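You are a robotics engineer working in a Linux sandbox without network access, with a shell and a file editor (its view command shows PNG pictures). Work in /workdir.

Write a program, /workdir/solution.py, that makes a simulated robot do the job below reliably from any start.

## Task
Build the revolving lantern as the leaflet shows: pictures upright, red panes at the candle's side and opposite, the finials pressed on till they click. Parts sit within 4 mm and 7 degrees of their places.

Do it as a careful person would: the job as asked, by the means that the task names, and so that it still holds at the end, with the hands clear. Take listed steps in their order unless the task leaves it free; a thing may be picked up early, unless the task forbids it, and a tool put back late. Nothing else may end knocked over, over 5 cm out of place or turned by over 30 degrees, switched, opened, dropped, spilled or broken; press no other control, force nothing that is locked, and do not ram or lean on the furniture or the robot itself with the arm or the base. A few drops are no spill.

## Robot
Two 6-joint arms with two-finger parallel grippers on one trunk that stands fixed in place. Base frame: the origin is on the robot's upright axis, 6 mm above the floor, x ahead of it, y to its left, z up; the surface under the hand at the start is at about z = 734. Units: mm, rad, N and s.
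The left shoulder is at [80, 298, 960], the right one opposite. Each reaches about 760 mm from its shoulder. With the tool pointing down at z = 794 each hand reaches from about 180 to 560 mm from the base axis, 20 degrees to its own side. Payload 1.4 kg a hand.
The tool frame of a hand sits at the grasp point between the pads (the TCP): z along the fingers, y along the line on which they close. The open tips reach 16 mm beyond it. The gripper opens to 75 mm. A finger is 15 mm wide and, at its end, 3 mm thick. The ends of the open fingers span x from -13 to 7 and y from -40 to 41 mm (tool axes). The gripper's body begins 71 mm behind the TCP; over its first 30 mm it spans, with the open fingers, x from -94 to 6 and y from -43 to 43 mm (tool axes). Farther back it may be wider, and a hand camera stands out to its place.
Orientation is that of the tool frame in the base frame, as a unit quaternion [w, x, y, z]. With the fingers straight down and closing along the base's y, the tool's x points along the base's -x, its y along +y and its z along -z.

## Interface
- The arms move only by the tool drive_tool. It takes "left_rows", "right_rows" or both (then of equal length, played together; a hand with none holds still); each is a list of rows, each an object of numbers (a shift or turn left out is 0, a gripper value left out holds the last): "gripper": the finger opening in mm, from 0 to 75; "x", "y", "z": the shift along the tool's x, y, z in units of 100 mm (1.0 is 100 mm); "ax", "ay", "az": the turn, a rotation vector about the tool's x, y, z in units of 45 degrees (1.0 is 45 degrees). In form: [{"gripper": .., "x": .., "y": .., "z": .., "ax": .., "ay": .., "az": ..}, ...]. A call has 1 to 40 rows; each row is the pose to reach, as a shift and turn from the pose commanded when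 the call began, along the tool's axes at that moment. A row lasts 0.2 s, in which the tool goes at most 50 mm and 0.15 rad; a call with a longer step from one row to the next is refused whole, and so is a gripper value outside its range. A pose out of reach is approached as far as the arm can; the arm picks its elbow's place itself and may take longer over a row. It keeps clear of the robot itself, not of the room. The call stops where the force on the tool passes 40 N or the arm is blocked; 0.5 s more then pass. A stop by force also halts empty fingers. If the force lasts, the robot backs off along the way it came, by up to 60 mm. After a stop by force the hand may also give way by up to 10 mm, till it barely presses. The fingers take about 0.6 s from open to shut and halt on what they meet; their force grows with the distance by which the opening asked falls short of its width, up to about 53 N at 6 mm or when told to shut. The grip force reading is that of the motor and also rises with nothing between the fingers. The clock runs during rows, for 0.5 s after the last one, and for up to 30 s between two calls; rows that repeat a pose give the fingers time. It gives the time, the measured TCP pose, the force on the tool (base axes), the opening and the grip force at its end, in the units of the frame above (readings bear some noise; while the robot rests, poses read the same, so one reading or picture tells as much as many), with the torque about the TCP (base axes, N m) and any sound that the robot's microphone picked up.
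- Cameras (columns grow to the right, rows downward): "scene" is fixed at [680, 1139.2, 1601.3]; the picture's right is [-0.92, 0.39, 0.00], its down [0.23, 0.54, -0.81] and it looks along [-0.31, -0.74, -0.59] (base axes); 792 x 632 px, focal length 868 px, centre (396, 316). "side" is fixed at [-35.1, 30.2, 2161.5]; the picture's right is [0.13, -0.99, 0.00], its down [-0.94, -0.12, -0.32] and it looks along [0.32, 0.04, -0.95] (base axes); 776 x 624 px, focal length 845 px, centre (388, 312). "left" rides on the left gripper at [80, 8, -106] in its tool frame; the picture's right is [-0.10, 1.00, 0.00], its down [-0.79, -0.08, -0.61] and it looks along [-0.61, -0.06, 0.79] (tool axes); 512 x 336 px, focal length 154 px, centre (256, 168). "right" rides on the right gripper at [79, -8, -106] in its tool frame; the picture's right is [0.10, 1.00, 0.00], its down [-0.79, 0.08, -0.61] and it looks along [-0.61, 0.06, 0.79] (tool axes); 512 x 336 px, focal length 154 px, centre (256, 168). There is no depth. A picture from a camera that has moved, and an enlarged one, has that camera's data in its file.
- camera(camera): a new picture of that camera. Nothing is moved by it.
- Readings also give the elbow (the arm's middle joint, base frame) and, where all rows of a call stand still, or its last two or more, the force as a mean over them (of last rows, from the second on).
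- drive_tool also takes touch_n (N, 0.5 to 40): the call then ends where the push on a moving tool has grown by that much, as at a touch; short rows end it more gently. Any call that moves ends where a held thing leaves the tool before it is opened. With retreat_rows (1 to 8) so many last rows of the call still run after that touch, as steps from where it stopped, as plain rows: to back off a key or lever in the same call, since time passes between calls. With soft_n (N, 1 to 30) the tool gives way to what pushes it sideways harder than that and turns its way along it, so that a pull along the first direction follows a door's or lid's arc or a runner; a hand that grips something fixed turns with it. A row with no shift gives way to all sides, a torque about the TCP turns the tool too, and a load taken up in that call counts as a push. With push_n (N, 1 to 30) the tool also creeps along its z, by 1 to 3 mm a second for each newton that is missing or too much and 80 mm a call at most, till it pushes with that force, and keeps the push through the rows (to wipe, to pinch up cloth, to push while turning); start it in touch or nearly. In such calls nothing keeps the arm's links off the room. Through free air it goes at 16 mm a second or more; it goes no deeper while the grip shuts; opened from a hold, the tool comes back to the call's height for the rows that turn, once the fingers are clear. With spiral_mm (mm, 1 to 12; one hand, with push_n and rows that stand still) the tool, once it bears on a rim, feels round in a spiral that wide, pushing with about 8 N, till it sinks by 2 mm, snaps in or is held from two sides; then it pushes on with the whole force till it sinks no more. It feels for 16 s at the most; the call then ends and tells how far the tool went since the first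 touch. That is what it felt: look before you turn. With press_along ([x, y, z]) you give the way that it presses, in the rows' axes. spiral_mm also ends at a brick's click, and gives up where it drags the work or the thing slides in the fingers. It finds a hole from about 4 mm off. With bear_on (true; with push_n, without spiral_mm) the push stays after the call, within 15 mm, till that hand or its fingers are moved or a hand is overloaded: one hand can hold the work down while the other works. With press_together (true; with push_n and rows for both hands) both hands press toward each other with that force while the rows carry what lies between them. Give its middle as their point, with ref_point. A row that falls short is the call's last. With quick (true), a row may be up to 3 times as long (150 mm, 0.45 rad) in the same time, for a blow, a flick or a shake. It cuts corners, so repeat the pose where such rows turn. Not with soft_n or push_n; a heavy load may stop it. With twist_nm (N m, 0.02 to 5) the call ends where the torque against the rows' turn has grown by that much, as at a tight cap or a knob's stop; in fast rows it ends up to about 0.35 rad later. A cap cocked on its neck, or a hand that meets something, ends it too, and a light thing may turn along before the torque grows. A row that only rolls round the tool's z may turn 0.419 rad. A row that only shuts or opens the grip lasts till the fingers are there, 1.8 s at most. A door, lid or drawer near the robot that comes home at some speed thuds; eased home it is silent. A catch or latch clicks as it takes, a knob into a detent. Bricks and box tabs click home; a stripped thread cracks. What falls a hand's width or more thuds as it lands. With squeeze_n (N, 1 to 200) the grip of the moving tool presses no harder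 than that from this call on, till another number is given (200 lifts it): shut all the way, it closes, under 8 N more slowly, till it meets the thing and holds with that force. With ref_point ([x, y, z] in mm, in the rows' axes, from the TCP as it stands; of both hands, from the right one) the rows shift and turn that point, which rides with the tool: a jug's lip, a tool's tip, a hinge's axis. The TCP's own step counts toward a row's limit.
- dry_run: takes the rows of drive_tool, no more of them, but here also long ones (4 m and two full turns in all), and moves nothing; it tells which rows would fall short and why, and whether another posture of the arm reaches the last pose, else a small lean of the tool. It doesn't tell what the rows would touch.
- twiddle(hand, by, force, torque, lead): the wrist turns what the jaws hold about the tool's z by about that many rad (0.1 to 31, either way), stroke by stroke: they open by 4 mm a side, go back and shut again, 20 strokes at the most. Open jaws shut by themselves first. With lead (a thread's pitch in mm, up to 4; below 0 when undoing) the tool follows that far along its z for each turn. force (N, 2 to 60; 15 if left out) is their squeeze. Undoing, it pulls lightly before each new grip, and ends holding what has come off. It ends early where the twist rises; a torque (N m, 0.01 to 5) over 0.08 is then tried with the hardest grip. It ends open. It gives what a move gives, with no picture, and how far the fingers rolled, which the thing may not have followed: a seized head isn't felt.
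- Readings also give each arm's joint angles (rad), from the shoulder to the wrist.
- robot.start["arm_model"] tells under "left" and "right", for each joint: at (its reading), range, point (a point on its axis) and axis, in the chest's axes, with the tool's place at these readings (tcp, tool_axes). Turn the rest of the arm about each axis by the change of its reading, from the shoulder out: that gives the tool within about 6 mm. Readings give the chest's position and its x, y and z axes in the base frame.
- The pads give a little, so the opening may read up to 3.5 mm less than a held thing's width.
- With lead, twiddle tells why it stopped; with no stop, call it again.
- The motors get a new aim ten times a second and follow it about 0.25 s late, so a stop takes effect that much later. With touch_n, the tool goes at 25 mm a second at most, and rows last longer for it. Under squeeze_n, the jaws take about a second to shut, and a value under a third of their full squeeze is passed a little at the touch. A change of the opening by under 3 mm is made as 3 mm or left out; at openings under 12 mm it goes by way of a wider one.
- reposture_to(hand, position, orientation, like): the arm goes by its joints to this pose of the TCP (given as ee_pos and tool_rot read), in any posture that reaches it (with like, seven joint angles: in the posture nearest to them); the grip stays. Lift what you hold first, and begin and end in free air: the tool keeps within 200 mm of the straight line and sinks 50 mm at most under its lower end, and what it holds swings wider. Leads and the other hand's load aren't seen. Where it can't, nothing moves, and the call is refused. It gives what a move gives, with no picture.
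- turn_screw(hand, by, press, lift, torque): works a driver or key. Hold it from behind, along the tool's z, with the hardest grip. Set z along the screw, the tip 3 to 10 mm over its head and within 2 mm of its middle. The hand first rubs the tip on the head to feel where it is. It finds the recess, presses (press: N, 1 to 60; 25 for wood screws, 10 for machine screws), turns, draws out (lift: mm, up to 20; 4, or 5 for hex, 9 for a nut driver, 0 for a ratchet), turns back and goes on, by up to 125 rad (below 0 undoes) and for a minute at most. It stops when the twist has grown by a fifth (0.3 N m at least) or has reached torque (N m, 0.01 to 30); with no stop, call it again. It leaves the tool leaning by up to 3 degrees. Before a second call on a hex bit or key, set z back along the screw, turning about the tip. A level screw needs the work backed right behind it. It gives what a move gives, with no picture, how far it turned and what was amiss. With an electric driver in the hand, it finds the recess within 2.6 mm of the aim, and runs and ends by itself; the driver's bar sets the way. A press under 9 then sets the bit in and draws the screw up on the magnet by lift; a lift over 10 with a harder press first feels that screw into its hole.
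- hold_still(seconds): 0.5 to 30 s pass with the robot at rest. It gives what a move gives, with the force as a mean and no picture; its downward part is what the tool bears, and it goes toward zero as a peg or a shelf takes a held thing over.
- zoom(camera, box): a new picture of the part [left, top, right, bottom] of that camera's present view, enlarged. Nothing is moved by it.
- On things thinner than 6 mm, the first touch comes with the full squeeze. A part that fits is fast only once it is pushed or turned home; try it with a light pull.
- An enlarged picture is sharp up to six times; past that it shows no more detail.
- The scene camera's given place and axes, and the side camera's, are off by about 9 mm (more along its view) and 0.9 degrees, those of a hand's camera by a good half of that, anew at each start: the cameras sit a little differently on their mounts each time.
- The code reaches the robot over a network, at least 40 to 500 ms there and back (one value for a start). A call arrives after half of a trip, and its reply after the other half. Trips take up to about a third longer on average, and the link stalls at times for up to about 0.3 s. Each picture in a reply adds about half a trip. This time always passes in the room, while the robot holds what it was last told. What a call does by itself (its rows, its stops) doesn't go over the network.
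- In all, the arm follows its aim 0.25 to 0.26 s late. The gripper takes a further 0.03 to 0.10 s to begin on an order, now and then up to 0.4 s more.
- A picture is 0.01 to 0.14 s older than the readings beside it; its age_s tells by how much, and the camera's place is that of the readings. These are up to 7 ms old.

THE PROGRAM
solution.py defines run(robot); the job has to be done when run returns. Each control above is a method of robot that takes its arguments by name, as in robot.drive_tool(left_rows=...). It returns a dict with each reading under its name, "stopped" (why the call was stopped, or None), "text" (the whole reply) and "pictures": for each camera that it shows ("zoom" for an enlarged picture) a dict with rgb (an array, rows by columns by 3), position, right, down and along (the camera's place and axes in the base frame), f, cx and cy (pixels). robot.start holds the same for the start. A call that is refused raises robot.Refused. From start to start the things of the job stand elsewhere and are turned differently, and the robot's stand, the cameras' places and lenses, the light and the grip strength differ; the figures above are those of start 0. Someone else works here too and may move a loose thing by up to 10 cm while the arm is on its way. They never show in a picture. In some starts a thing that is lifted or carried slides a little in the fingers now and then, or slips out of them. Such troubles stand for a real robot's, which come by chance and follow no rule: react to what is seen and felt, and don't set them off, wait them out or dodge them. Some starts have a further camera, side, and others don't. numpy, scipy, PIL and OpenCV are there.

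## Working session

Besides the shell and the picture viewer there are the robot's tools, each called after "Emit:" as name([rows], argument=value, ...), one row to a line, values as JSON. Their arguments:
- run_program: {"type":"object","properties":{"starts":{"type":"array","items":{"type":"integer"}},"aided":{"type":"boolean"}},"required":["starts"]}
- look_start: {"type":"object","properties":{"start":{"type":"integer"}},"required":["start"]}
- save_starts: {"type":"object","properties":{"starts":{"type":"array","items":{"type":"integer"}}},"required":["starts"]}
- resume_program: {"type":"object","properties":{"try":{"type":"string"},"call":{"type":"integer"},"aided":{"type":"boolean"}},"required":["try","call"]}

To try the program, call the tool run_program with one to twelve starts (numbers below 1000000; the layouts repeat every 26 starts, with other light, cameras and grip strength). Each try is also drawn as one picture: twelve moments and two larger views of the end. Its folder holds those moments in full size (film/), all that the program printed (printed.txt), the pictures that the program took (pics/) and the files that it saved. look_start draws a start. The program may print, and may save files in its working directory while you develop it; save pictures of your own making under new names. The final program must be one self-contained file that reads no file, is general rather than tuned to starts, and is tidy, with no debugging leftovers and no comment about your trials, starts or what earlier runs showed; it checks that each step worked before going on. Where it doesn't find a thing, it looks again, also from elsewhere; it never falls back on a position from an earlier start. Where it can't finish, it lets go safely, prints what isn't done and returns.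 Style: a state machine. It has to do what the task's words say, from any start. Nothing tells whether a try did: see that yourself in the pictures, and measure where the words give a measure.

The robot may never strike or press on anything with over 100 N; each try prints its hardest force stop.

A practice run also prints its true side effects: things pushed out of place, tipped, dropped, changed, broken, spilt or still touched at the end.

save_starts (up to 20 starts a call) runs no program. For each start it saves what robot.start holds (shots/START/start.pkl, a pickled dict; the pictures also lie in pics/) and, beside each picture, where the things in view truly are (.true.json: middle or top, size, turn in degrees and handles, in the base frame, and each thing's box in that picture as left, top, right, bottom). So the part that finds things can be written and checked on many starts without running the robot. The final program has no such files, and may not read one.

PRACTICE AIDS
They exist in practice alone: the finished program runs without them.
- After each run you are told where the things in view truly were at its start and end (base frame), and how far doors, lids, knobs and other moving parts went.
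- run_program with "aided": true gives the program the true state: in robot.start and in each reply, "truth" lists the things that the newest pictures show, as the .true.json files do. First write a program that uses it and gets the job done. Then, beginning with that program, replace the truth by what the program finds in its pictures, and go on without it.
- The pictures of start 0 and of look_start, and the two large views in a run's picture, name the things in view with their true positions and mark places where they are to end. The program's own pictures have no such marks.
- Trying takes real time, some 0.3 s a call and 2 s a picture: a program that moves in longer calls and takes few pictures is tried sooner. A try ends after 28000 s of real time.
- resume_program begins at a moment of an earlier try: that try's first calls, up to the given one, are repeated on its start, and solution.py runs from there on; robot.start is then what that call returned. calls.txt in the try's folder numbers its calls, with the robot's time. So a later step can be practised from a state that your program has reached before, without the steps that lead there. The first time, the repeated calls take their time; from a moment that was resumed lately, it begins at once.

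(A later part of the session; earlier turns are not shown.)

```bash
cd /workdir && cat src/80_job.py
```

```text
# ---------------------------------------------------------------- the lantern

class Lantern:
    """The seats of the parts. Pane k stands between posts k and k + 1; the even ones face the candle's side."""

    def __init__(self, base):
        def seat(name, place, turns, **sizes):
            return Seat(name, base, place @ turned(turns), **sizes)

        self.candle = seat("the candle's well", shift(*WELL, 5), 24, rims=(15,), spare=4)
        self.spindle = seat("the centre hole", shift(z=6), 24, rims=(14,))
        self.wheel = seat("the spindle", shift(z=68), 24, rims=(75, 41), tip=34)
        self.posts = [seat(f"socket {k + 1}", shift(*CORNERS[k], 6), 4, rims=(14,)) for k in range(4)]
        self.panes = [seat(f"side {k + 1}", QUARTERS[k] @ shift(0, 56, 20), 2, rims=(147, 124)) for k in range(4)]
        self.frame = seat("the pegs", shift(z=144.3), 4, rims=(23,))
        self.finials = [seat(f"peg {k + 1}", shift(*CORNERS[k], 155), 24, rims=(12,), unsnapped=True) for k in range(4)]

    def seats(self):
        return [self.candle, self.spindle, self.wheel, *self.posts, *self.panes, self.frame, *self.finials]


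# ---------------------------------------------------------------- the job

EASY = 5.0      # a transfer that costs more is strained or crowded, and worth some preparing
RACK_RIM = np.c_[round_rectangle(52, 62, 8), np.full(16, 10)]


class State(enum.Enum):
    SURVEY = enum.auto()
    DECIDE = enum.auto()
    SEARCH = enum.auto()
    CALIBRATE = enum.auto()
    CHOOSE_SITE = enum.auto()
    CLEAR_SITE = enum.auto()
    PLACE_BASE = enum.auto()
    DRAW_BASE = enum.auto()
    FIT_CANDLE = enum.auto()
    FIT_SPINDLE = enum.auto()
    FIT_WHEEL = enum.auto()
    FIT_POST = enum.auto()
    SORT_PANES = enum.auto()
    FIT_PANE = enum.auto()
    PULL_RACK = enum.auto()
    RETURN_RACK = enum.auto()
    FIT_FRAME = enum.auto()
    FIT_FINIAL = enum.auto()
    PRESS_FINIAL = enum.auto()
    PICK = enum.auto()
    CARRY = enum.auto()
    INSERT = enum.auto()
    LET_GO = enum.auto()
    INSPECT = enum.auto()
    RECOVER = enum.auto()
    FINISH = enum.auto()
    DONE = enum.auto()


class Job:
    """The state machine. Each state is the method of its name, which returns the next state.

    DECIDE chooses the first of the leaflet's steps that isn't done. That step's state plans one transfer,
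    which PICK, CARRY, INSERT and LET_GO carry out. Trouble in any state leads to RECOVER.
    """

    def __init__(self, robot):
        self.robot, self.scene = robot, Scene(robot)
        self.worker = Worker(self.scene)
        self.planner, self.lantern = self.worker.planner, Lantern(self.scene.base)
        self.state = State.SURVEY
        self.plan = self.origin = None      # the transfer in hand, and the seat that its thing came from
        self.deliveries = 0                 # how often that transfer's seat has been tried
        self.troubles = 0                   # since the last thing that worked
        self.visits = collections.Counter()
        self.shifts = collections.Counter()
        self.uncalibrated = list(self.scene.arms)
        self.site = self.table_top = self.rack_home = self.red_panes = None
        self.rack_returned = self.inspected = False

    def run(self):
        while self.state is not State.DONE:
            self.step()

    def step(self):
        state = self.state
        self.visits[state] += 1
        self.planner.daring = ramp(self.troubles, 1, 4)
        try:
            self.state = getattr(self, state.name.lower())()
        except (Trouble, self.robot.Refused) as trouble:
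            print(f"{state.name}: {trouble}")
            self.troubles += 1
            self.state = State.RECOVER if self.troubles < 9 else State.FINISH

    def progress(self):
        self.troubles, self.inspected = 0, False
        return State.DECIDE

    def decide(self):
        lantern = self.lantern
        if self.visits[State.DECIDE] > 160:
            return State.FINISH
        if self.plan and self.plan.arm.held:
            return State.CARRY
        if self.uncalibrated and not self.scene.base.lost:
            return State.CALIBRATE
        if self.missing():
            return State.SEARCH
        if self.site is None:
            return State.CHOOSE_SITE
        if any(seat.part and seat.unsnapped for seat in lantern.finials):
            return State.PRESS_FINIAL
        if all(seat.part for seat in lantern.panes) and self.rack_is_away():
            if self.troubles < 3 or all(seat.part for seat in lantern.finials):
                return State.RETURN_RACK
        for seats, state in (([self.site], State.CLEAR_SITE), ([lantern.candle], State.FIT_CANDLE),
                             ([lantern.spindle], State.FIT_SPINDLE), ([lantern.wheel], State.FIT_WHEEL),
                             (lantern.posts, State.FIT_POST), (lantern.panes, State.FIT_PANE),
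                             ([lantern.frame], State.FIT_FRAME), (lantern.finials, State.FIT_FINIAL)):
            if not all(seat.part for seat in seats):
                return state
        return State.FINISH if self.inspected else State.INSPECT

    # ------------------------------------------------------------ finding things

    def lost(self):
        return [thing for thing in self.scene.things if thing.lost and thing.rests is not None]

    def missing(self):
        """The lost things that the job can't do without."""
        scene = self.scene
        racks = [rack for rack in (scene.post_rack, scene.pane_rack) if len(scene.family(rack)) == 1]
        return [thing for thing in self.lost() if thing not in (scene.leaflet, *racks)]

    def nearest_arm(self, place):
        """The arm nearest to a place, of those whose hand is empty."""
        return min(self.scene.arms, key=lambda arm: (bool(arm.held), norm(arm.linkage.root - place)))

    def search_with(self, camera):
        """Looks for all lost things in one picture, once the large known ones have shown how the camera sits."""
        view = camera.take()
        self.scene.balance(view)
        for thing in self.scene.on_table():
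            if thing.shape.radius > 100:
                self.scene.fit([view], thing)
        for thing in self.lost():
            self.scene.find(view, thing)

    def survey(self):
        for arm in self.scene.arms:
            arm.anchor(self.robot.start)
        self.worker.park(*self.scene.arms)
        for camera in self.scene.fixed:
            self.search_with(camera)
        return State.DECIDE

    def calibrate(self):
        """Views of the base from several postures tell how an arm differs from its readings."""
        scene = self.scene
        arm, good = min(self.uncalibrated, key=lambda a: norm(a.linkage.root - scene.base.middle())), 0
        for number in range(9):
            self.worker.face(arm, [scene.base], roll=0.3 + 0.35 * min(number, 4), margin=50)
            if good == 0:
                scene.check_table()
            good += scene.look([arm.camera], [scene.base]) == [True]
            if number == 0:
                scene.balance(arm.camera.take())
                scene.look_at_fingers(arm)
            if good == 5:
                self.uncalibrated.remove(arm)
                self.worker.park(arm)
                return self.progress()
        scene.base.lost = True
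        raise Trouble(f"the {arm.side} camera does not find the base")

    def trace(self, thing, carrier, world):
        """Looks whether a lost thing is at a pose in a rack or in the lantern."""
        if thing.lost and carrier is not self.scene.table and not carrier.lost:
            arm = self.nearest_arm(world[:3, 3])
            thing.parent, thing.value = carrier, inv(carrier.world()) @ world
            self.worker.face(arm, [thing])
            if not self.scene.seek([arm.camera.take_of(thing.corners(), 30)], thing, carrier, [world]):
                thing.forget()

    def search(self):
        """Looks for lost things where they were handled, with the fixed cameras, and with the hands' from place to place."""
        scene, plan = self.scene, self.plan
        if plan:
            self.trace(plan.thing, self.origin.on, self.origin.goals()[0])
            self.trace(plan.thing, plan.seat.on, plan.goal())
        for camera in scene.fixed:
            if self.missing():
                self.worker.park(*scene.arms)
                self.search_with(camera)
        for x, y in zip(*grid([350, 520], [0, -220, 220, -420, 420])):
            if self.missing():
                spots = around(80) + [x, y, scene.table_z() + 10]
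                arm = self.nearest_arm(spots[0])
                with contextlib.suppress(NoWay):
                    self.worker.park(arm.other)
                    self.worker.travel(arm, self.planner.viewpoint(arm, spots, distance=350, margin=60), 75)
                    self.search_with(arm.camera)
        if self.missing() and not (plan and plan.arm.held):
            raise Trouble("not found: " + ", ".join(thing.name for thing in self.missing()))
        return State.DECIDE if self.inspected else State.INSPECT

    def inspect(self):
        """Looks the lantern over. A seat is open again if two views show its part amiss, and none shows it in place."""
        scene, plan, seats = self.scene, self.plan, self.lantern.seats()
        if plan and plan.seat in seats and plan.thing.rides_on(scene.base):
            plan.seat.part = plan.thing
        for seat in seats:
            if seat.part and not seat.part.rides_on(scene.base):
                self.reopen(seat)
        faults = {seat: [] for seat in seats if seat.part and not scene.base.lost}
        for arm in itertools.islice(itertools.cycle([arm for arm in scene.arms if not arm.held]), 3):
            if faults:
                self.look_over(arm, faults)
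        for seat, sightings in faults.items():
            if len(sightings) >= 2 * seat.part.firm:
                seat.part.lost = not any(sightings)
                self.reopen(seat)
        self.inspected = True
        return State.DECIDE

    def look_over(self, arm, faults):
        """Strikes off the seats that one view shows to be in order. For the others it notes whether the part was seen."""
        scene, parts = self.scene, [seat.part for seat in faults]
        self.worker.face(arm, parts, margin=40)
        view = arm.camera.take_of(np.vstack([part.corners() for part in parts]), 45)
        scene.unsettle(scene.base, 0.04)
        for seat in list(faults) if scene.observe([view], scene.base) else ():
            before, part = scene.belief.save(), seat.part
            found = scene.observe([view], part, 70 if part.firm else 20)
            in_place = found and seat.holds(part)
            if part.firm:
                scene.belief.restore(before)
            if in_place or found is None and part.firm and not faults[seat]:
                seat.take(part)
                del faults[seat]
            elif found is not None:
                faults[seat].append(found)

    def reopen(self, seat):
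        seat.part.firm = False
        seat.part, seat.unsnapped = None, seat in self.lantern.finials

    # ------------------------------------------------------------ one transfer

    def undertake(self, plan):
        self.plan, self.deliveries = plan, 0
        thing, scene = plan.thing, self.scene
        rims = {scene.post_rack: (14,), scene.pane_rack: (23,)}.get(thing.parent, ())
        self.origin = Seat("the place it came from", thing.parent, thing.value[None], rims=rims)
        return State.PICK

    def pick(self):
        self.scene.check_table()
        self.worker.pick(self.plan)
        return State.CARRY

    def carry(self):
        """Takes the held thing to its seat. If it doesn't get in there, it is put back to be taken anew."""
        arm, thing = self.plan.arm, self.plan.thing
        plan = self.planner.onward(arm, self.plan.seat) if self.deliveries < 3 else None
        if plan is None:
            plan = self.planner.onward(arm, self.origin)
        if plan is None and thing.name != "pane":
            plan = self.planner.onward(arm, self.free_spots(thing))
        if plan is None:
            raise Trouble(f"the {thing.name} can't be put anywhere as it is held")
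        self.plan, self.deliveries = plan, self.deliveries + 1
        self.worker.carry(plan)
        return State.INSERT

    def insert(self):
        self.worker.insert(self.plan)
        return State.LET_GO

    def let_go(self):
        self.shifts[self.plan.thing] += 1
        self.worker.leave(self.plan)
        return self.progress()

    # ------------------------------------------------------------ making room

    def loose(self):
        scene = self.scene
        fixtures = scene.base, scene.leaflet, scene.post_rack, scene.pane_rack
        return [thing for thing in scene.known() if thing.parent is scene.table and thing not in fixtures]

    def inside_table(self, places):
        """How far places are within the outline of all that first stood on the table."""
        return -(places[..., :2] @ self.table_top[:, :2].T + self.table_top[:, 2]).max(-1)

    def free_spots(self, thing, zone=None):
        """A seat on the table: places outside a zone of balls where a thing is in nobody's way."""
        scene, here = self.scene, inv(self.scene.table.world()) @ thing.world()
        here = thing.rests[np.argmax(thing.rests[:, 2, 2] * here[2, 2] + np.sin(tilt_of(thing.rests)) * np.sin(tilt_of(here)))]
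        if tilt_of(here) > 0.8:
            here = here @ turn("z", np.arctan2(here[2, 1], here[2, 0]) - np.arctan2(*thing.world()[2, 1::-1]))
        x, y = grid(np.arange(220, 600, 12), np.arange(-560, 600, 12))
        middle = apply(here, thing.shape.middle)
        radius = norm((apply(here, thing.shape.corners) - middle)[:, :2]).max()
        balls = np.c_[x, y, 0 * x + scene.table_z(), 0 * x + radius][:, None]
        with supposed([scene.outline], there=thing is not scene.base):
            room = self.planner.gap(balls, [thing])
        if zone is not None:
            room = np.minimum(room, (cdist(balls[:, 0, :2], zone[:, :2]) - zone[:, 3]).min(1) - radius)
        inside = self.inside_table(balls[:, 0]) - 0.4 * radius
        costs = 4 * ramp(room + radius / 4, 60, 20) + 2 * ramp(inside, 25, 0) + norm(balls[:, 0, :3] - thing.middle()) / 400
        left, best = np.flatnonzero((room + radius / 4 > 22) & (inside > 0)), []
        while len(left) and len(best) < 40:
            best.append(left[costs[left].argmin()])
            left = left[np.hypot(x[left] - x[best[-1]], y[left] - y[best[-1]]) > 40]
        spot, angle = grid(np.array(best, int), ALL_WAYS[::2])
        poses = shift(x[spot], y[spot]) @ turn("z", angle) @ shift(*-middle[:2]) @ here
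        return Seat("a free spot", scene.table, poses, costs[spot])

    def lay_down(self, thing, zone=None, seat=None, most=np.inf):
        """A plan to move a thing to a free spot from which it gets to its seat at less than some cost."""
        spots, base, outline = self.free_spots(thing, zone), self.scene.base, self.scene.outline
        place = {"finial": (56, 56, 155), "top frame": (0, 0, 145), "vane wheel": (0, 0, 110)}.get(thing.name, (0, 0, 25))
        seat = seat or Seat("its seat", base, inv(base.world()) @ outline.world() @ shift(*place) @ turned(24), rims=(23,))
        with supposed([outline], there=thing.name == "finial"):
            onward = self.planner.prospects(thing, spots.goals(), seat)
        spots.costs = spots.costs + np.where(onward < most, 2 * onward, np.inf if zone is None else 50)
        return self.planner.transfer(thing, spots)

    def set_aside(self, zone, margin):
        """A plan to move one loose thing away from a zone of balls, if there is any."""
        things = [thing for thing in self.loose() if thing.gap(zone) < margin]
        plan = first(self.lay_down(thing, zone) for thing in things)
        if things and plan is None:
            raise Trouble(f"the {things[0].name} can't be moved out of the way")
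        return plan

    def choose_site(self):
        """Finds a place for the base that both arms reach, clear of the racks."""
        scene = self.scene
        on_table = [thing for thing in scene.known() if thing.parent is scene.table]
        self.table_top = ConvexHull(np.vstack([thing.corners()[:, :2] for thing in on_table])).equations
        x, y = grid(np.arange(320, 470, 10), np.arange(-60, 120, 10))
        sites = shift(x, y)
        balls = moved(scene.table.world() @ sites, scene.base.shape.balls)
        room = self.planner.gap(balls, [scene.base, *self.loose()])
        costs = ((x - 365) / 60) ** 2 + (y / 70) ** 2 + 12 * ramp(room, 70, 10) ** 2
        costs += 0.5 * sum(thing.gap(balls) < 22 for thing in self.loose())
        best = costs.argmin()
        angle, quarter = grid([0, -0.1, 0.1], SQUARE_WAYS)
        self.site = Seat("the site", scene.table, sites[best] @ turn("z", angle + quarter), 10 * np.abs(angle))
        scene.outline.parent, scene.outline.value = scene.table, sites[best]
        return State.CLEAR_SITE

    def clear_site(self):
        """Moves what lies on the site, and finials that the lantern would keep the hands from."""
        scene = self.scene

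        def blocked(finial):
            with supposed([scene.outline], there=True), supposed([scene.base, scene.spindle, *scene.posts], there=False):
                return all(self.planner.grip_costs(arm, finial, handling(finial)).min() > EASY - 1 for arm in scene.arms)

        plan = self.set_aside(moved(scene.outline.world(), scene.base.shape.balls), 18) or first(
            self.lay_down(finial, most=EASY - 1) for finial in scene.finials if self.shifts[finial] < 2 and blocked(finial))
        return self.undertake(plan) if plan else State.PLACE_BASE

    def place_base(self):
        plan = self.planner.transfer(self.scene.base, self.site)
        return self.undertake(plan) if plan else State.DRAW_BASE

    def draw_base(self):
        """Hooks a base that is too far to lift and draws it a little toward an arm, or first clears its way."""
        base, how = self.scene.base, hooking()
        arm = self.nearest_arm(base.middle())
        costs = self.planner.grip_costs(arm, base, how)
        way = 60 * unit((arm.linkage.root - base.middle()) * [1, 1, 0])
        if not np.isfinite(costs.min()) or self.shifts[base] > 4:
            raise Trouble("the base is out of reach")
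        if clearing := self.set_aside(moved(shift(*0.7 * way) @ base.world(), base.shape.balls), 5):
            return self.undertake(clearing)
        self.shifts[base] += 1
        self.scene.check_table()
        self.worker.drag(Transfer(costs.min(), arm, base, how, costs.argmin()), way)
        return self.progress()

    # ------------------------------------------------------------ the leaflet's steps

    def unused(self, things):
        return [thing for thing in things if all(seat.part is not thing for seat in self.lantern.seats())]

    def handiest(self, choices):
        """Of (things, seat) pairs, the first easy transfer, or else the cheapest one."""
        plans = []
        for things, seat in choices:
            plans.append(cheapest(self.planner.transfer(thing, seat) for thing in things))
            if plans[-1] and plans[-1].cost < EASY:
                return plans[-1]
        return cheapest(plans)

    def fit(self, things, *seats):
        """Plans to bring one of the things to one of the seats, or first to a handier place on the table."""
        things = self.unused(things)
        plan = self.handiest((things, seat) for seat in seats)
        loose = [thing for thing in things if thing.parent is not self.scene.post_rack and self.shifts[thing] < 4]
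        if plan is None or plan.cost > EASY:
            plan = first(self.lay_down(thing, seat=seats[0], most=EASY - 1) for thing in loose) or plan
        plan = plan or first(self.lay_down(thing, seat=seats[0]) for thing in loose)
        if plan is None:
            for thing in loose:
                thing.lost |= thing.parent is self.scene.table
            raise Trouble(f"no {things[0].name} can be brought to {seats[0].name}")
        return self.undertake(plan)

    def open_seats(self, seats, supply):
        """The seats without a part, those first that are farthest from the arm beside the supply."""
        root = self.nearest_arm(supply.middle()).linkage.root
        return sorted((seat for seat in seats if not seat.part), key=lambda seat: -norm(seat.where()[:3, 3] - root))

    def fit_candle(self):
        return self.fit([self.scene.candle], self.lantern.candle)

    def fit_spindle(self):
        return self.fit([self.scene.spindle], self.lantern.spindle)

    def fit_wheel(self):
        return self.fit([self.scene.wheel], self.lantern.wheel)

    def fit_post(self):
        return self.fit(self.scene.posts, *self.open_seats(self.lantern.posts, self.scene.post_rack))

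    def sort_panes(self):
        """Looks at the panes in their rack till two of them are clearly the red ones."""
        scene, arm = self.scene, self.nearest_arm(self.scene.pane_rack.middle())
        samples = [[0.5] * 3 for _ in scene.panes]
        for _ in range(5):
            spots = np.vstack([apply(pane.world(), PANE_GROUND[::4]) for pane in scene.panes])
            self.worker.travel(arm, self.planner.viewpoint(arm, spots, scene.panes, margin=45), 75)
            if not scene.identify(arm.camera, scene.pane_rack, scene.pane_rack.world() @ shift(y=[0, -12, 12])):
                raise Trouble("the pane rack is not where it was")
            view = arm.camera.take_of(spots, 40)
            for pane, sample in zip(scene.panes, samples):
                if scene.observe([view], pane):
                    sample += list(scene.redness(view, pane))
            redness = np.array([np.mean(sample) for sample in samples])
            if np.diff(np.sort(redness))[1] > 0.4:
                self.red_panes = [scene.panes[k] for k in np.argsort(redness)[2:]]
                return self.progress()
        raise Trouble("the panes' colours are not clear")

    def panes_for(self, seat):
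        red = seat in self.lantern.panes[::2]
        return [pane for pane in self.unused(self.scene.panes) if (pane in self.red_panes) == red]

    def fit_pane(self):
        if self.red_panes is None:
            return State.SORT_PANES
        plan = self.handiest((self.panes_for(seat), seat) for seat in self.open_seats(self.lantern.panes, self.scene.pane_rack))
        if plan and (plan.cost < EASY or self.troubles > 3 or self.rack_is_away()):
            return self.undertake(plan)
        return State.PULL_RACK

    def fit_frame(self):
        return self.fit([self.scene.frame], self.lantern.frame)

    def fit_finial(self):
        seats = sorted((seat for seat in self.lantern.finials if not seat.part), key=lambda seat: -seat.where()[0, 3])
        return self.fit(self.scene.finials, *seats)

    def press_finial(self):
        """A finial that lay on its side needs a new grip to be pressed home."""
        self.worker.press_home(next(seat for seat in self.lantern.finials if seat.part and seat.unsnapped))
        return self.progress()

    # ------------------------------------------------------------ a pane rack that stands too far away

    def rack_is_away(self):
        off = np.zeros(6) if self.rack_home is None else to_step(inv(self.rack_home) @ self.scene.pane_rack.value)
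        mm, rad = (42, 0.44) if self.rack_returned else (20, 0.25)
        return norm(off[:2]) > mm or abs(off[5]) > rad

    def plan_slide(self, goals, costs):
        """The best way to slide the pane rack to one of some poses on the table, once loose things are cleared."""
        scene, rack = self.scene, self.scene.pane_rack
        goals, costs = goals[np.argsort(costs)[:160]], np.sort(costs)[:160]
        ways = scene.table.world() @ np.array([between(rack.value, goal, np.linspace(0.2, 1, 7)) for goal in goals])
        zones = moved(ways, RACK_RIM).reshape(len(goals), -1, 4)
        costs += self.planner.crowding(self.planner.gap(zones, scene.family(rack) + self.loose()))
        costs += 2 * sum(thing.gap(zones) < 8 for thing in self.loose())
        sideways = np.abs((inv(rack.value) @ goals)[:, 0, 3] - (inv(goals) @ rack.value)[:, 0, 3]) / 2
        choices = [(handling(rack), costs)] + [(towing(pane), costs + sideways / 3) for pane in scene.family(rack)[1:]]
        with supposed(self.loose(), there=False):
            plans = (self.planner.transfer(rack, Seat("the rack's place", scene.table, goals, cost), how) for how, cost in choices)
            return next(plans) or cheapest(plans)

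    def slide_rack(self, plan, home):
        """Slides the pane rack, or first clears its way."""
        way = between(plan.thing.world() @ plan.entry @ inv(plan.grip), plan.goal(), np.linspace(0, 1, 12))
        hand = self.planner.all_balls(plan.arm, plan.arm.solve(way @ plan.grip)).reshape(-1, 4)
        hand = hand[hand[:, 2] - hand[:, 3] < self.scene.table_z() + 30]
        if clearing := self.set_aside(np.vstack([moved(way[1:], RACK_RIM).reshape(-1, 4), hand]), 6):
            return self.undertake(clearing)
        self.scene.check_table()
        self.worker.slide(plan, way)
        self.rack_returned = home
        return self.progress()

    def pull_rack(self):
        """Draws the rack nearer, to where the panes that are still in it can be taken."""
        scene, rack = self.scene, self.scene.pane_rack
        if self.rack_home is None:
            self.rack_home = rack.value
        x, y = (self.nearest_arm(rack.middle()).linkage.root - rack.middle())[:2]
        way, far, angle = grid(np.arctan2(y, x) + np.linspace(-1, 1, 7), np.arange(25, 330, 20), np.linspace(-0.5, 0.5, 5))
        goals = shift(far * np.cos(way), far * np.sin(way)) @ rack.value @ turn("z", angle)
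        costs = far / 100 + np.abs(angle) + np.where(self.inside_table(goals[:, :3, 3]) > 50, 0, np.inf)
        for seat in self.open_seats(self.lantern.panes, rack):
            for pane in self.panes_for(seat):
                if pane.parent is rack:
                    costs += np.minimum(self.planner.prospects(pane, scene.table.world() @ goals @ pane.value, seat), 20) / 2
        plan = self.plan_slide(goals, costs)
        if plan is None:
            raise Trouble("the pane rack can't be drawn nearer")
        return self.slide_rack(plan, home=False)

    def return_rack(self):
        """Slides the rack back to where it stood, or as near to that as the arm reaches."""
        way, far, angle = grid(ALL_WAYS[::3], [4, 18, 32], [0, -0.17, 0.17, -0.34, 0.34])
        plan = self.plan_slide(self.rack_home @ shift(far * np.cos(way), far * np.sin(way)) @ turn("z", angle),
                               (far / 18) ** 2 + (angle / 0.2) ** 2)
        if plan is None:
            raise Trouble("the pane rack can't be slid back")
        return self.slide_rack(plan, home=True)

    # ------------------------------------------------------------ trouble, and the end

    def recover(self):
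        """Finds out what the hands still hold and lifts them clear."""
        self.inspected = False
        for arm in self.scene.arms:
            self.worker.back_off(arm)
        return State.SEARCH

    def finish(self):
        """Sets down what a hand still holds, takes the hands away and tells what isn't done."""
        for arm in self.scene.arms:
            with contextlib.suppress(Trouble, self.robot.Refused):
                self.worker.back_off(arm)
                if plan := arm.held and first(self.planner.onward(arm, seat) for seat in (self.origin, self.free_spots(arm.held))):
                    self.worker.set_down(plan)
                self.worker.park(arm)
        for seat in self.lantern.seats():
            if not seat.part:
                print(f"Not done: no part sits at {seat.name}.")
            elif seat.unsnapped:
                print(f"Not done: the finial on {seat.name} has not clicked.")
        if self.rack_is_away():
            print("Not done: the pane rack is not back in its place.")
        return State.DONE


def run(robot):
    Job(robot).run()
```

```bash
cd /workdir && cat src/70_work.py
```

```text
# ---------------------------------------------------------------- skills

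WEIGHTS = {"base": 3.0, "candle": 0.15, "spindle": 0.6, "vane wheel": 0.15, "post": 0.35, "pane": 0.4,
           "top frame": 0.9, "finial": 0.35}
SWINGS = shift(z=8) @ turn("y", [0, -0.3, 0.3, -0.6, 0.6, -0.9, 0.9, -1.2, 1.2]) @ shift(z=-8)


class Worker:
    """The moves that the job is made of. Each checks its outcome and raises Trouble if it is wrong."""

    def __init__(self, scene):
        self.scene, self.planner = scene, Planner(scene)

    # ------------------------------------------------------------ getting about

    def travel(self, arm, goal, opening=None):
        widest = max(arm.opening, opening or 0)
        try:
            corners = self.planner.way(arm, goal, widest)
        except NoWay:
            if not arm.other.held:
                arm.other.glide(self.planner.way(arm.other, self.rest(arm.other), arm.other.opening))
            corners = self.planner.way(arm, goal, widest, 10)
        arm.glide(corners, opening)

    @staticmethod
    def rest(arm):
        """The posture in which an arm is high and swung out of every camera's way."""
        return np.array([1.35 * np.sign(arm.linkage.root[1]), -0.1, 1.35, 1.5, 0, 0])

    def park(self, *arms):
        for arm in arms:
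            if norm(arm.q - self.rest(arm)) > 0.2 and not arm.held:
                self.travel(arm, self.rest(arm))

    def make_room(self, arm, postures):
        """Sends the other arm away if it is near these postures."""
        balls = self.planner.all_balls
        if ball_gap(balls(arm, postures), balls(arm.other, arm.other.q)).min() < 45:
            self.park(arm.other)

    def face(self, arm, things, **options):
        """Takes an arm's camera to where it sees the things."""
        points = np.vstack([moved(thing.world(), thing.shape.balls)[::4, :3] for thing in things])
        self.travel(arm, self.planner.viewpoint(arm, points, things, **options), 75)

    def back_off(self, arm):
        """Checks whether the hand still holds its thing, and takes it away from anything close by."""
        if arm.held:
            arm.grip(0)
            if arm.opening < 0.4 * arm.held_width:
                arm.held.forget()
                arm.held, arm.load = None, 0.0
        self.rise_clear(arm)

    def rise_clear(self, arm):
        load = arm.held and (arm.held, arm.held.value)
        if self.planner.clearance(arm, arm.q, arm.opening, load) < 8:
            q, inside = arm.joints(shift(z=np.arange(10, 190, 10)) @ arm.tool())
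            q = q[:max(1, np.argmin(np.r_[inside, -1] > 0))]
            arm.follow(q[:np.argmax(np.minimum(self.planner.clearance(arm, q, arm.opening, load), 15)) + 1])

    # ------------------------------------------------------------ taking things

    def relocate(self, camera, thing):
        """Makes sure where a thing is before the fingers go down to it."""
        scene, before, missing = self.scene, thing.world(), thing
        if thing.name == "finial" and thing.parent is scene.table:
            spot = shift(*thing.middle()[:2], thing.corners()[:, 2].min())
            found = scene.identify(camera, thing, spot @ turn("z", yaw_of(before)) @ thing.rests)
        elif scene.family(thing) == [scene.base]:
            found = scene.identify(camera, thing, before[None])
        else:
            carriers = [thing.parent] if isinstance(thing.parent, Thing) else []
            scene.unsettle(thing, 0.2)
            *carried, found = scene.look([camera], [*carriers, thing], thing.corners(), 40)
            missing = thing.parent if carried == [False] else thing
        if not found:
            missing.lost = True
            scene.find(camera.take(), missing)
            raise Trouble(f"the {missing.name} is not where it was")
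        change = to_step(inv(before) @ thing.world())
        if norm(change[:3]) > 20 or norm(change[3:]) > 0.25:
            raise Trouble(f"the {thing.name} lies otherwise than planned for")

    def approach(self, plan):
        """Brings the fingers over a thing, looks at it, and goes down to the grip."""
        arm, thing, how = plan.arm, plan.thing, plan.how

        def tool(height):
            return shift(z=height) @ thing.world() @ plan.entry

        postures = arm.solve(tool(np.array([how.lift, 0])))
        self.make_room(arm, postures)
        self.travel(arm, postures[0], how.width + how.gap)
        self.relocate(arm.camera, thing)
        bias = np.zeros(6)
        for top, bottom in (how.lift, how.lift - 18), (how.lift - 6, 3), (18, 0), (18, 0), (18, 0):
            arm.stroke(*tool(np.array([top, bottom])) @ from_step(-bias), 0.5)
            miss = to_step(inv(tool(bottom)) @ arm.tool())
            bias += 0.6 * miss
            if norm(miss[:3]) > 12:
                raise Trouble(f"the fingers don't get to the {thing.name}")
            if bottom == 0 and norm(miss[:3]) < 2:
                break

    def grasp(self, plan):
        arm, thing, how = plan.arm, plan.thing, plan.how
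        self.approach(plan)
        for opening in () if np.allclose(plan.entry, plan.grip) else how.width + np.arange(24, 0, -3.4):
            arm.grip(opening)
        arm.grip(0)
        if not max(how.width - 4.5, 1) < arm.opening < how.width + 4:
            arm.grip(how.width + how.gap)
            raise Trouble(f"the fingers missed the {thing.name}")
        held = inv(arm.tool()) @ thing.world()
        step = to_step(held @ plan.entry) * [1, 0, 1, 0, 1, 0]
        thing.put(arm.hand, arm.tool() @ from_step(step) @ inv(plan.grip), spread([2, 1, 2], 0.04), arm.tool())
        arm.held, arm.held_width, arm.heard = thing, arm.opening, ""

    def pick(self, plan):
        arm, thing = plan.arm, plan.thing
        self.grasp(plan)
        arm.load = WEIGHTS[thing.name]
        arm.line(shift(z=plan.how.lift) @ arm.tool(), 7)
        self.scene.unsettle(thing, 0.3)
        if arm.opening < 0.4 * arm.held_width:
            raise Trouble(f"the {thing.name} has slipped out of the fingers")
        if self.scene.look([arm.camera], [thing]) == [False]:
            self.find_in_fingers(arm, [arm.camera])
        self.rise_clear(arm)

    def find_in_fingers(self, arm, cameras):
        """Finds a held thing that has swung far round between the pads."""
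        poses = arm.tool() @ SWINGS @ arm.held.value
        views = [camera.take_of(np.vstack(apply(poses, arm.held.shape.corners)), 10) for camera in cameras]
        if not self.scene.seek(views, arm.held, arm.hand, poses):
            raise Trouble(f"the {arm.held.name} is not seen in the fingers")

    # ------------------------------------------------------------ putting things in their seats

    def carry(self, plan):
        """Brings the held thing over its seat, with the other hand's camera watching."""
        arm, seat, goal = plan.arm, plan.seat, plan.goal()
        postures = arm.solve(shift(z=[seat.depth, seat.spare, seat.depth + HOVER]) @ goal @ plan.grip)
        if not seat.rims:
            self.make_room(arm, postures)
            self.scene.check_table()
            self.travel(arm, postures[-1])
            return
        balls = plan.thing.shape.balls[:, :3]
        lowest = balls[balls[:, 2] < balls[:, 2].min() + 1]
        points = np.vstack([part[np.linspace(0, len(part) - 1, 12).astype(int)] for part in (lowest, balls)])
        points = apply(shift(z=seat.depth) @ goal, points)
        across = points.mean(0) - (arm.tool(postures[0]) @ arm.camera.value)[:3, 3]
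        lookout = self.planner.viewpoint(arm.other, points, [plan.thing], across, postures)
        self.travel(arm.other, lookout, 75)
        self.scene.check_table()
        self.travel(arm, postures[-1])
        if norm(arm.other.q - lookout) > 0.1:
            self.travel(arm.other, lookout)

    def watch(self, plan):
        """Looks at a part and at what is round its seat; tells whether the part is found."""
        scene, part, seat = self.scene, plan.thing, plan.seat
        places = np.vstack([part.corners(), part.corners() - min(2 * seat.depth, 40) * UP])
        carriers = [seat.on] if isinstance(seat.on, Thing) else []
        for carrier in carriers:
            scene.unsettle(carrier, 0.04)
        *carried, found = scene.look(plan.cameras(), [*carriers, part], places)
        if carried == [False]:
            seat.on.lost = True
            raise Trouble(f"the {seat.on.name} is not where it was")
        return found

    def insert(self, plan):
        """Lowers the held part into its seat, in strokes that each make up for the last ones' misses."""
        arm, part, seat = plan.arm, plan.thing, plan.seat
        bias, tip, rims, first_goal = np.zeros(6), shift(z=seat.tip), list(seat.rims), plan.goal()

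        def tool(height, aside=(0, 0)):
            return shift(*aside, height) @ plan.goal() @ tip @ from_step(-bias) @ inv(part.value @ tip)

        def stroke(rim, depth, aside=(0, 0)):
            arm.stroke(tool(rim + 18, aside), tool(rim - depth, aside), 0.6)
            return to_step(inv(shift(*aside, rim - depth) @ plan.goal() @ tip) @ part.world() @ tip)

        def seen(share):
            """How far the part is beside its seat, and how high over it."""
            self.scene.unsettle(part, share)
            if not self.watch(plan):
                self.find_in_fingers(arm, plan.cameras())
            if norm((plan.goal() - first_goal)[:2, 3]) > 20:
                raise Trouble(f"{seat.name} has shifted")
            x, y, z = ((part.world() - plan.goal()) @ tip)[:3, 3]
            return np.hypot(x, y), z

        seen(0.4)
        for _ in range(4):
            bias += 0.8 * stroke(seat.depth, -5)
            if not rims or seen(0.08)[0] < 6:
                break
        else:
            raise Trouble(f"the {part.name} does not get over {seat.name}")
        failures = 0
        while rims:
            aside = 0.5 * np.sqrt(max(failures - 2, 0)) * np.array([np.cos(2.4 * failures), np.sin(2.4 * failures)])
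            bias += 0.4 * stroke(rims[0], 6, aside) * [1, 1, 0, 1, 1, 1]
            beside, height = seen(0.08)
            if height < rims[0] - 2.5 and beside < 7:
                rims.pop(0)
            elif (failures := failures + 1) > 12:
                raise Trouble(f"the {part.name} does not go into {seat.name}")
        arm.line(tool(seat.spare - 1.5), 5)
        if seat.rims and not seat.unsnapped and (part.world() - plan.goal())[2, 3] > seat.spare + 1.5:
            arm.press(7)

    def release(self, arm, carrier, world, lift):
        """Lets go of the held thing, which is expected to settle at that pose, and rises clear of it."""
        thing = arm.held
        arm.relax()
        arm.grip(arm.opening + 15)
        arm.held = None
        thing.put(carrier, world, np.zeros(6))
        self.scene.unsettle(thing, 0.3)
        arm.line(shift(z=lift) @ arm.tool(), 7)

    def leave(self, plan):
        """Lets go of a part in its seat and checks that it sits there. A snap fit held from above is pressed home first."""
        arm, part, seat = plan.arm, plan.thing, plan.seat
        pressed = seat.unsnapped and arm.tool()[2, 2] < -0.83
        for force in (14, 22, 29, 35) if pressed else ():
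            if not arm.clicked():
                arm.press(force)
        seat.unsnapped &= not arm.clicked()
        self.release(arm, seat.on, shift(z=2 * seat.unsnapped) @ plan.goal(), 36)
        if not self.watch(plan):
            part.lost = True
            raise Trouble(f"the {part.name} did not stay at {seat.name}")
        if seat.on is not self.scene.base or not seat.rims:
            seat.part = part
        elif seat.holds(part):
            seat.take(part)
        else:
            raise Trouble(f"the {part.name} does not sit right at {seat.name}")
        if pressed and seat.unsnapped:
            raise Trouble(f"the finial on {seat.name} does not click")

    def press_home(self, seat):
        """Takes a finial that rests on its peg from above, and presses it home."""
        plan = self.planner.transfer(seat.part, Seat(seat.name, seat.on, seat.part.value[None]))
        if plan is None:
            raise Trouble(f"no hand reaches the finial on {seat.name}")
        self.grasp(plan)
        self.leave(dataclasses.replace(plan, seat=seat))

    def set_down(self, plan):
        """Puts the held thing down without looking."""
        arm = plan.arm
        self.travel(arm, arm.solve(shift(z=plan.seat.depth + HOVER) @ plan.goal() @ plan.grip))
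        arm.line(plan.goal() @ plan.grip, 5)
        self.release(arm, plan.seat.on, plan.goal(), 36)

    # ------------------------------------------------------------ sliding things over the table

    def drag(self, plan, way):
        """Hooks a thing that is too far to take, and draws it nearer by the vector way."""
        arm, thing = plan.arm, plan.thing
        self.approach(plan)
        arm.line(shift(*way) @ arm.tool(), 6)
        arm.relax()
        arm.line(shift(*-4 * unit(way)) @ arm.tool() @ shift(z=-45), 8)
        thing.put(self.scene.table, shift(*0.6 * way) @ thing.world(), NUDGED)
        if not self.scene.identify(arm.camera, thing, thing.world() @ turn("z", [0, -0.25, 0.25])):
            raise Trouble(f"the {thing.name} is not where it was drawn to")

    def slide(self, plan, way):
        """Grips a thing and slides it over the table, through the poses of a straight way."""
        arm, thing, table = plan.arm, plan.thing, self.scene.table
        self.make_room(arm, arm.solve(way @ plan.grip))
        self.grasp(plan)
        aim = way[-1] @ inv(thing.value)
        try:
            arm.line(aim, 8)
            arm.line(shift(*0.8 * (aim - arm.tool())[:2, 3]) @ aim, 5)
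        finally:
            there = inv(table.world()) @ thing.world()
            self.release(arm, table, table.world() @ shift(*there[:2, 3]) @ turn("z", yaw_of(there)), plan.how.lift)
        for part in self.scene.family(thing)[1:]:
            part.doubt(spread([6, 0.5, 0], [0.03, 0, 0]), part.world())
        if not self.scene.identify(arm.camera, thing, thing.world() @ shift(x=[0, -15, 15])):
            raise Trouble(f"the {thing.name} is not where it was slid to")
```

```bash
cd /workdir && cat src/55_scene.py
```

```text
# ---------------------------------------------------------------- the scene

def turned(count, span=2 * PI, begin=0.0):
    return turn("z", begin + np.arange(count) * span / count)


def lying(count, middle, radius, degrees):
    """Poses of a long thing on its side, with that height of its axis over the origin."""
    return turned(count) @ shift(z=radius) @ turn("y", np.radians(degrees)) @ shift(z=-middle)


NUDGED = spread([10, 10, 0.1], [0.002, 0.002, 0.12])      # how a thing may have been pushed on the table
SLID = spread([5, 0.5, 5], [0.03, 0.12, 0.03])            # how it may have slid in the fingers, in the tool's axes
UNSEATED = spread(3, 0.05)                                # how it may sit wrong in its seat


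class Thing(Node):
    """A part or a rack. rests are the poses in which it may lie on the table."""

    def __init__(self, belief, name, shape, rests=None):
        super().__init__(belief, None, pose(), np.zeros(6))
        self.name, self.shape, self.rests = name, shape, rests
        self.lost = True        # it has to be looked for
        self.solid = True       # the arms keep clear of where it was last seen
        self.firm = False       # it sits as it should in the rack or the base that carries it

    def known(self):
        return not self.lost and (not isinstance(self.parent, Thing) or self.parent.known())

    def rides_on(self, other):
        return self is other or not self.lost and isinstance(self.parent, Thing) and self.parent.rides_on(other)

    def forget(self):
        self.parent, self.value, self.lost = None, pose(), True

    def put(self, parent, world, sigma, axes=None):
        super().put(parent, world, sigma, axes)
        self.lost = self.firm = False

    def middle(self):
        return apply(self.world(), self.shape.middle)

    def corners(self):
        return apply(self.world(), self.shape.corners)

    def gap(self, balls):
        """The least distance to the balls."""
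        back, (middles, halves) = inv(self.world()), np.moveaxis(self.shape.boxes, 1, 0)
        centres = balls[..., :3] @ back[:3, :3].T + back[:3, 3]
        return (norm(np.maximum(np.abs(centres[..., None, :] - middles) - halves, 0)).min(-1) - balls[..., 3]).min(-1)


class Scene:
    """All that is known of the robot and the things, and the ways to learn more from pictures."""

    def __init__(self, robot):
        self.belief = belief = Belief()
        self.arms = [Arm(robot, belief, side) for side in ("left", "right")]
        self.table = Node(belief, None, shift(z=740), spread([0, 0, 10], [0.001, 0.001, 0]))
        for arm, other in zip(self.arms, self.arms[::-1]):
            arm.camera, arm.other = Camera(robot, belief, arm.side, arm), other
        self.fixed = [Camera(robot, belief, name) for name in ("side", "scene") if name in robot.start["pictures"]]

        self.things = []
        self.trunk = self.add("trunk", trunk_shape())
        self.trunk.lost = False
        self.outline = self.add("outline", outline_shape())
        self.outline.solid = False
        self.base = self.add("base", base_shape(), turned(36))
        self.frame = self.add("top frame", frame_shape(), turned(9, PI / 2))
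        self.leaflet = self.add("leaflet", leaflet_shape(), turned(32, 2.4, -1.2))
        self.post_rack = self.add("post rack", post_rack_shape(), turned(72))
        self.pane_rack = self.add("pane rack", pane_rack_shape(), turned(20, PI, -PI))
        self.wheel = self.add("vane wheel", wheel_shape(), turned(1))
        self.finials = [self.add("finial", finial_shape(), np.array([pose(), *lying(12, 12, 9.4, 88.2)])) for _ in CORNERS]
        self.candle = self.add("candle", candle_shape(), np.array([pose(), *lying(12, 18, 14, 90)]))
        self.spindle = self.add("spindle", spindle_shape(), lying(72, 68, 7.5, 92))
        self.posts = [self.add("post", post_shape(), lying(72, 80, 9, 90)) for _ in POST_SLOTS]
        self.panes = [self.add("pane", pane_shape(), turned(18, PI) @ shift(0, 61, 1.5) @ turn("x", PI / 2))
                      for _ in PANE_SLOTS]
        for part, x in zip([self.spindle, *self.posts], (-110, *POST_SLOTS)):
            part.put(self.post_rack, shift(x, 0, 8), spread([0.5, 0.5, 0.2], [0.003, 0.003, 0.02]))
        for pane, y in zip(self.panes, PANE_SLOTS):
            pane.put(self.pane_rack, shift(0, y, 8) @ turn("x", -0.032 * np.sign(y)),
                     spread([1, 0.4, 0.2], [0.015, 0.002, 0.006]))
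        for part in self.spindle, *self.posts, *self.panes:
            part.firm = True

    def add(self, *description):
        self.things.append(Thing(self.belief, *description))
        return self.things[-1]

    def known(self):
        return [thing for thing in self.things if thing.known()]

    def family(self, thing):
        return [other for other in self.things if other.rides_on(thing)]

    def group(self, thing):
        """A thing and what sits firmly on it; they are matched as one."""
        return [other for other in self.family(thing) if other is thing or other.firm]

    def on_table(self):
        return [thing for thing in self.known() if thing.parent is self.table and thing is not self.leaflet]

    def table_z(self):
        return apply(self.table.world(), [400, 0, 0])[2]

    def screen(self, camera, but=()):
        """A function that tells which points (camera axes) the robot or the things hide."""
        back = inv(camera.world())
        bodies = [(thing.shape, thing.world()) for thing in self.known() if thing not in but]
        bodies += [(shape, arm.tool() @ X) for arm in self.arms if arm.hand not in but for shape, X in arm.fingers()]
        bodies = [(shape, inv(back @ T)) for shape, T in bodies]
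        balls = np.vstack([arm.body_balls(arm.q)[:-len(CAMERA_BALLS) if arm is camera.arm else None] for arm in self.arms])
        if not camera.arm:
            balls = np.vstack([balls, *(arm.finger_balls(arm.q, arm.opening) for arm in self.arms)]) + [0, 0, 0, 22]
        balls = moved(back, balls) - [0, 0, 0, 3]

        def hidden(points):
            out = behind_balls(np.zeros(3), points, balls)
            for shape, T in bodies:
                out |= shape.hides(T[:3, 3], apply(T, points), 0.4)
            return out
        return hidden

    def coupling(self, view, node):
        """How the belief's errors move a node before the camera, as steps in its own axes."""
        return adjoint(inv(node.world())) @ (node.motion() - view.camera.motion())

    def match(self, view, node, group=None, bodies=None):
        group = group or [node]
        bodies = bodies or [(thing.shape, inv(node.world()) @ thing.world()) for thing in group]
        A, expected = self.coupling(view, node), inv(view.camera.world()) @ node.world()
        return Match(view, bodies, self.screen(view.camera, group), expected, A @ self.belief.cov @ A.T)

    def accept(self, match, node, trust=1.0):
        """The Kalman update for a match."""
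        belief, A = self.belief, self.coupling(match.view, node)
        cross = belief.cov @ A.T
        cov, saved, step = A @ cross + LEAST_DOUBT, belief.save(), np.zeros(len(cross))
        for _ in range(3):
            missing = to_step(inv(node.world()) @ match.view.camera.world() @ match.pose)
            step += cross @ np.linalg.solve(cov, missing)
            belief.restore(saved, step)
        jump = to_step(inv(match.expected) @ match.pose)
        bent = np.diag(spread(0.03 * norm(jump[:3]), 0.05 * norm(jump[3:])) ** 2)
        information = trust * match.information
        belief.cov -= cross @ np.linalg.solve(np.eye(6) + information @ (cov + bent), information) @ cross.T
        belief.cov = (belief.cov + belief.cov.T) / 2

    def look(self, cameras, things, places=None, margin=25):
        """Updates the things from enlarged pictures, by default of all of them; tells which it found."""
        places = np.vstack([thing.corners() for thing in things]) if places is None else places
        views = [camera.take_of(places, margin) for camera in cameras]
        return [self.observe(views, thing) for thing in things]

    def observe(self, views, thing, least_count=20):
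        """Whether a thing is about where it is believed to be; None if the pictures don't show that place.

        It is also sought in the wider range to which it may have shifted, if it is held or fits poorly.
        """
        before = self.belief.save()
        score = self.fit(views, thing, least_count)
        if score is None:
            return None
        best, needed = self.belief.save(), max(0.52, score + 0.07)
        held = any(arm.held is thing for arm in self.arms)
        for order in itertools.permutations(views) if score < (0.88 if held else 0.72) else ():
            self.belief.restore(before)
            self.unsettle(thing)
            for view in views:
                if view.camera.arm and thing.parent is self.table:
                    view.camera.arm.hand.doubt(5 * WOBBLE)
            shifted = self.fit(order, thing, least_count) or 0
            if shifted > needed:
                score, needed, best = shifted, shifted, self.belief.save()
        self.belief.restore(best if score > 0.42 else before)
        return bool(score > 0.42)

    def fit(self, views, thing, least_count=20):
        """Takes in the matches of a thing in the pictures; tells how well it fits them."""
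        scores, counts = [], []
        for view in views:
            match = self.match(view, thing, self.group(thing))
            if match.count >= least_count:
                scores.append(match.support - max(match.surprise - 12, 0) / 40)
                counts.append(match.count)
                if scores[-1] > 0.42:
                    self.accept(match, thing, ramp(scores[-1], 0.38, 0.72) ** 2)
        return np.average(scores, weights=counts) if counts else None

    def seek(self, views, thing, carrier, poses):
        """Tries poses for a thing on a carrier, and keeps the best one if it fits well."""
        best, most = None, 0.62
        thing.put(carrier, poses[0], np.zeros(6))
        before = self.belief.save()
        for T in poses:
            thing.put(carrier, T, np.zeros(6))
            self.unsettle(thing)
            score = self.fit(views, thing) or 0
            if score > most:
                best, most = self.belief.save(), score
            self.belief.restore(before)
        self.belief.restore(best or before)
        return best is not None

    def unsettle(self, thing, share=1.0):
        """Allows for a thing having shifted on what carries it."""
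        if thing.parent is self.table:
            thing.doubt(share * NUDGED)
        elif isinstance(thing.parent, Thing):
            thing.doubt(share * UNSEATED)
        else:
            thing.doubt(share * SLID, thing.parent.world())

    def check_table(self):
        """Marks as lost what a fixed camera shows to be gone from its place on the table."""
        unseen = things = self.on_table()
        for camera in self.fixed:
            if unseen:
                overview = camera.take_of(np.vstack([thing.corners() for thing in unseen]), 25)
                verdicts = {thing: self.still_there(overview, thing, 12, 0) for thing in unseen}
                for thing in unseen:
                    if verdicts[thing] is False:
                        thing.lost = self.still_there(camera.take_of(thing.corners(), 35), thing, 30, 0.5) is False
                unseen = [thing for thing in unseen if verdicts[thing] is None]
        if any(thing.lost for thing in things):
            raise Trouble("no longer in its place: " + ", ".join(thing.name for thing in things if thing.lost))

    def still_there(self, view, thing, least_count, share):
        """Like observe, but the belief stays as it is."""
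        before = self.belief.save()
        self.unsettle(thing, share)
        match = self.match(view, thing, self.group(thing))
        self.belief.restore(before)
        if match.count >= least_count and match.share > 0.4:
            return bool(min(match.support, match.colour() + 0.1) > 0.45)
        return None

    def redness(self, view, pane):
        """How red the visible spots on a pane's ground are."""
        T = inv(view.camera.world()) @ pane.world()
        spots = apply(T, PANE_GROUND)
        seen = view.shows(spots) & ~self.screen(view.camera, [pane])(spots) & (np.abs(unit(spots) @ T[:3, 1]) > 0.3)
        return view.at(view.colours["red"], spots[seen])

    def look_at_fingers(self, arm):
        """The fingers' edges tell how the camera sits on the hand."""
        tips = np.vstack([apply(arm.tool() @ X, shape.points) for shape, X in arm.fingers()])
        match = self.match(arm.camera.take_of(tips, 10), arm.hand, bodies=arm.fingers())
        if match.support > 0.5:
            self.accept(match, arm.hand, 0.05)

    def balance(self, view):
        """Takes the table's colour for the camera's white."""
        x, y = grid(np.arange(230, 650, 10), np.arange(-450, 450, 10))
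        spots = apply(inv(view.camera.world()) @ self.table.world(), np.c_[x, y, 0 * x])
        colours = view.at(view.rgb, spots[view.shows(spots) & ~self.screen(view.camera)(spots)]) + 1
        if len(colours) > 50:
            view.camera.white = np.median(colours[colours.min(1) >= np.quantile(colours.min(1), 0.4)], axis=0)

    def guesses(self, view, thing):
        """Places on the table where the colours suit the thing, best first, each with likely poses."""
        to_camera = inv(view.camera.world()) @ self.table.world()
        v, u = grid(np.arange(1, view.size[1], 3), np.arange(1, view.size[0], 3))
        rays = np.c_[(np.c_[u, v] - view.centre) / view.f, np.ones(len(u))]
        depth = to_camera[:3, 3] @ to_camera[:3, 2] / np.minimum(rays @ to_camera[:3, 2], -0.05)
        taken = self.screen(view.camera)(rays * depth[:, None]).reshape(len(np.unique(v)), -1).astype(np.uint8)
        taken = cv2.resize(cv2.dilate(taken, np.ones((3, 3))), view.size, interpolation=cv2.INTER_NEAREST)
        taken[[0, -1]] = taken[:, [0, -1]] = 1
        maps = {name: np.where(taken, 0.6 if name == "grey" else 0.35, image) for name, image in view.colours.items()}

        probes = [(colour, apply(inv(thing.world()) @ part.world(), points))
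                  for part in self.family(thing) for colour, points in part.shape.probes]
        step = np.clip(thing.shape.radius / 22, 2, 9)
        x, y = grid(np.arange(140, 900, step), np.arange(-700, 760, step))
        places, found = np.c_[x, y, 0 * x], []
        origins = apply(to_camera, places)
        for index, rest in enumerate(thing.rests):
            if thing.parent and len(self.family(thing)) > 1 and abs(wrap(yaw_of(rest) - yaw_of(thing.value))) > PI / 4:
                continue
            body = apply(rest, thing.shape.corners)
            outward = around(1, 0, 16)
            rim = outward * ((body @ outward.T).max(0)[:, None] + 9 + step) + UP * body[:, 2].mean()
            alive, score = np.flatnonzero(view.shows(origins)), 1.0
            for colour, points in [(c, apply(rest, p)) for c, p in probes] + [("grey", rim)]:
                value = view.at(maps[colour], origins[alive, None] + points @ to_camera[:3, :3].T).mean(1)
                kept = value > (0.15 if points is rim else 0.38)
                alive, score = alive[kept], (score * value)[kept]
            found.append(np.c_[score, places[alive, :2], np.full(len(alive), index)])
        found = np.vstack(found)
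        found = found[np.argsort(-found[:, 0])]
        while len(found):
            near = norm(found[:, 1:3] - found[0, 1:3]) < max(16, 0.4 * thing.shape.radius)
            best = [found[near & (found[:, 3] == index)] for index in dict.fromkeys(found[near, 3])][:13]
            yield [shift(*rows[rows[:, 0] > 0.95 * rows[0, 0], 1:3].mean(0)) @ thing.rests[int(rows[0, 3])] for rows in best]
            found = found[~near]

    def find(self, view, thing):
        """Looks for a lost thing in a picture, and checks each likely place in an enlarged one."""
        guesses = itertools.islice(self.guesses(view, thing), 3)
        return any(self.identify(view.camera, thing, self.table.world() @ np.array(poses)) for poses in guesses)

    def identify(self, camera, thing, poses):
        """Tries poses at one place on the table. The thing is lost if none of them fits."""
        family, doubt = self.family(thing), spread([6, 6, 0.1], [0.002, 0.002, min(0.2, 7 / thing.shape.radius)])
        thing.put(self.table, poses[0], doubt)
        view, matches = camera.take_of(np.vstack([part.corners() for part in family]), 20), []
        for T in poses[:13 if thing.shape.radius < 110 and len(family) == 1 else 4]:
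            thing.put(self.table, T, doubt, shift(*apply(T, thing.shape.middle)))
            matches += [(self.match(view, thing, group), T) for group in (family, [thing])[:len(family)]]
        match, T = max(matches, key=lambda m: m[0].support + 0.25 * (len(m[0].bodies) > 1))
        thing.put(self.table, T, doubt * [30, 30, 1, 1, 1, 3], shift(*apply(T, thing.shape.middle)))
        thing.lost = not self.believable(match, thing)
        if not thing.lost:
            self.accept(match, thing, 0.001 if thing is self.leaflet else 0.3)
            if family == [self.base]:
                self.find_well(view)
        return not thing.lost

    def find_well(self, view):
        """Gives the bare base the quarter turn at which its well shows best."""
        matches = [self.match(view, self.base, bodies=[(WELL_RIM, Q)]) for Q in QUARTERS]
        if best := np.argmax([(match.support - 0.5) * match.count for match in matches]):
            self.base.put(self.table, self.base.world() @ QUARTERS[best], 0.3 * NUDGED)

    def believable(self, match, thing):
        middle = apply(match.view.camera.world() @ match.pose, thing.shape.middle)
        apart = min(norm(middle - other.middle()) for other in self.known() if not other.rides_on(thing))
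        least = {"leaflet": 0.25, "finial": 0.68}.get(thing.name, 0.55)
        return match.support > least and match.colour() > 0.55 and match.count > 25 and apart > 15
```

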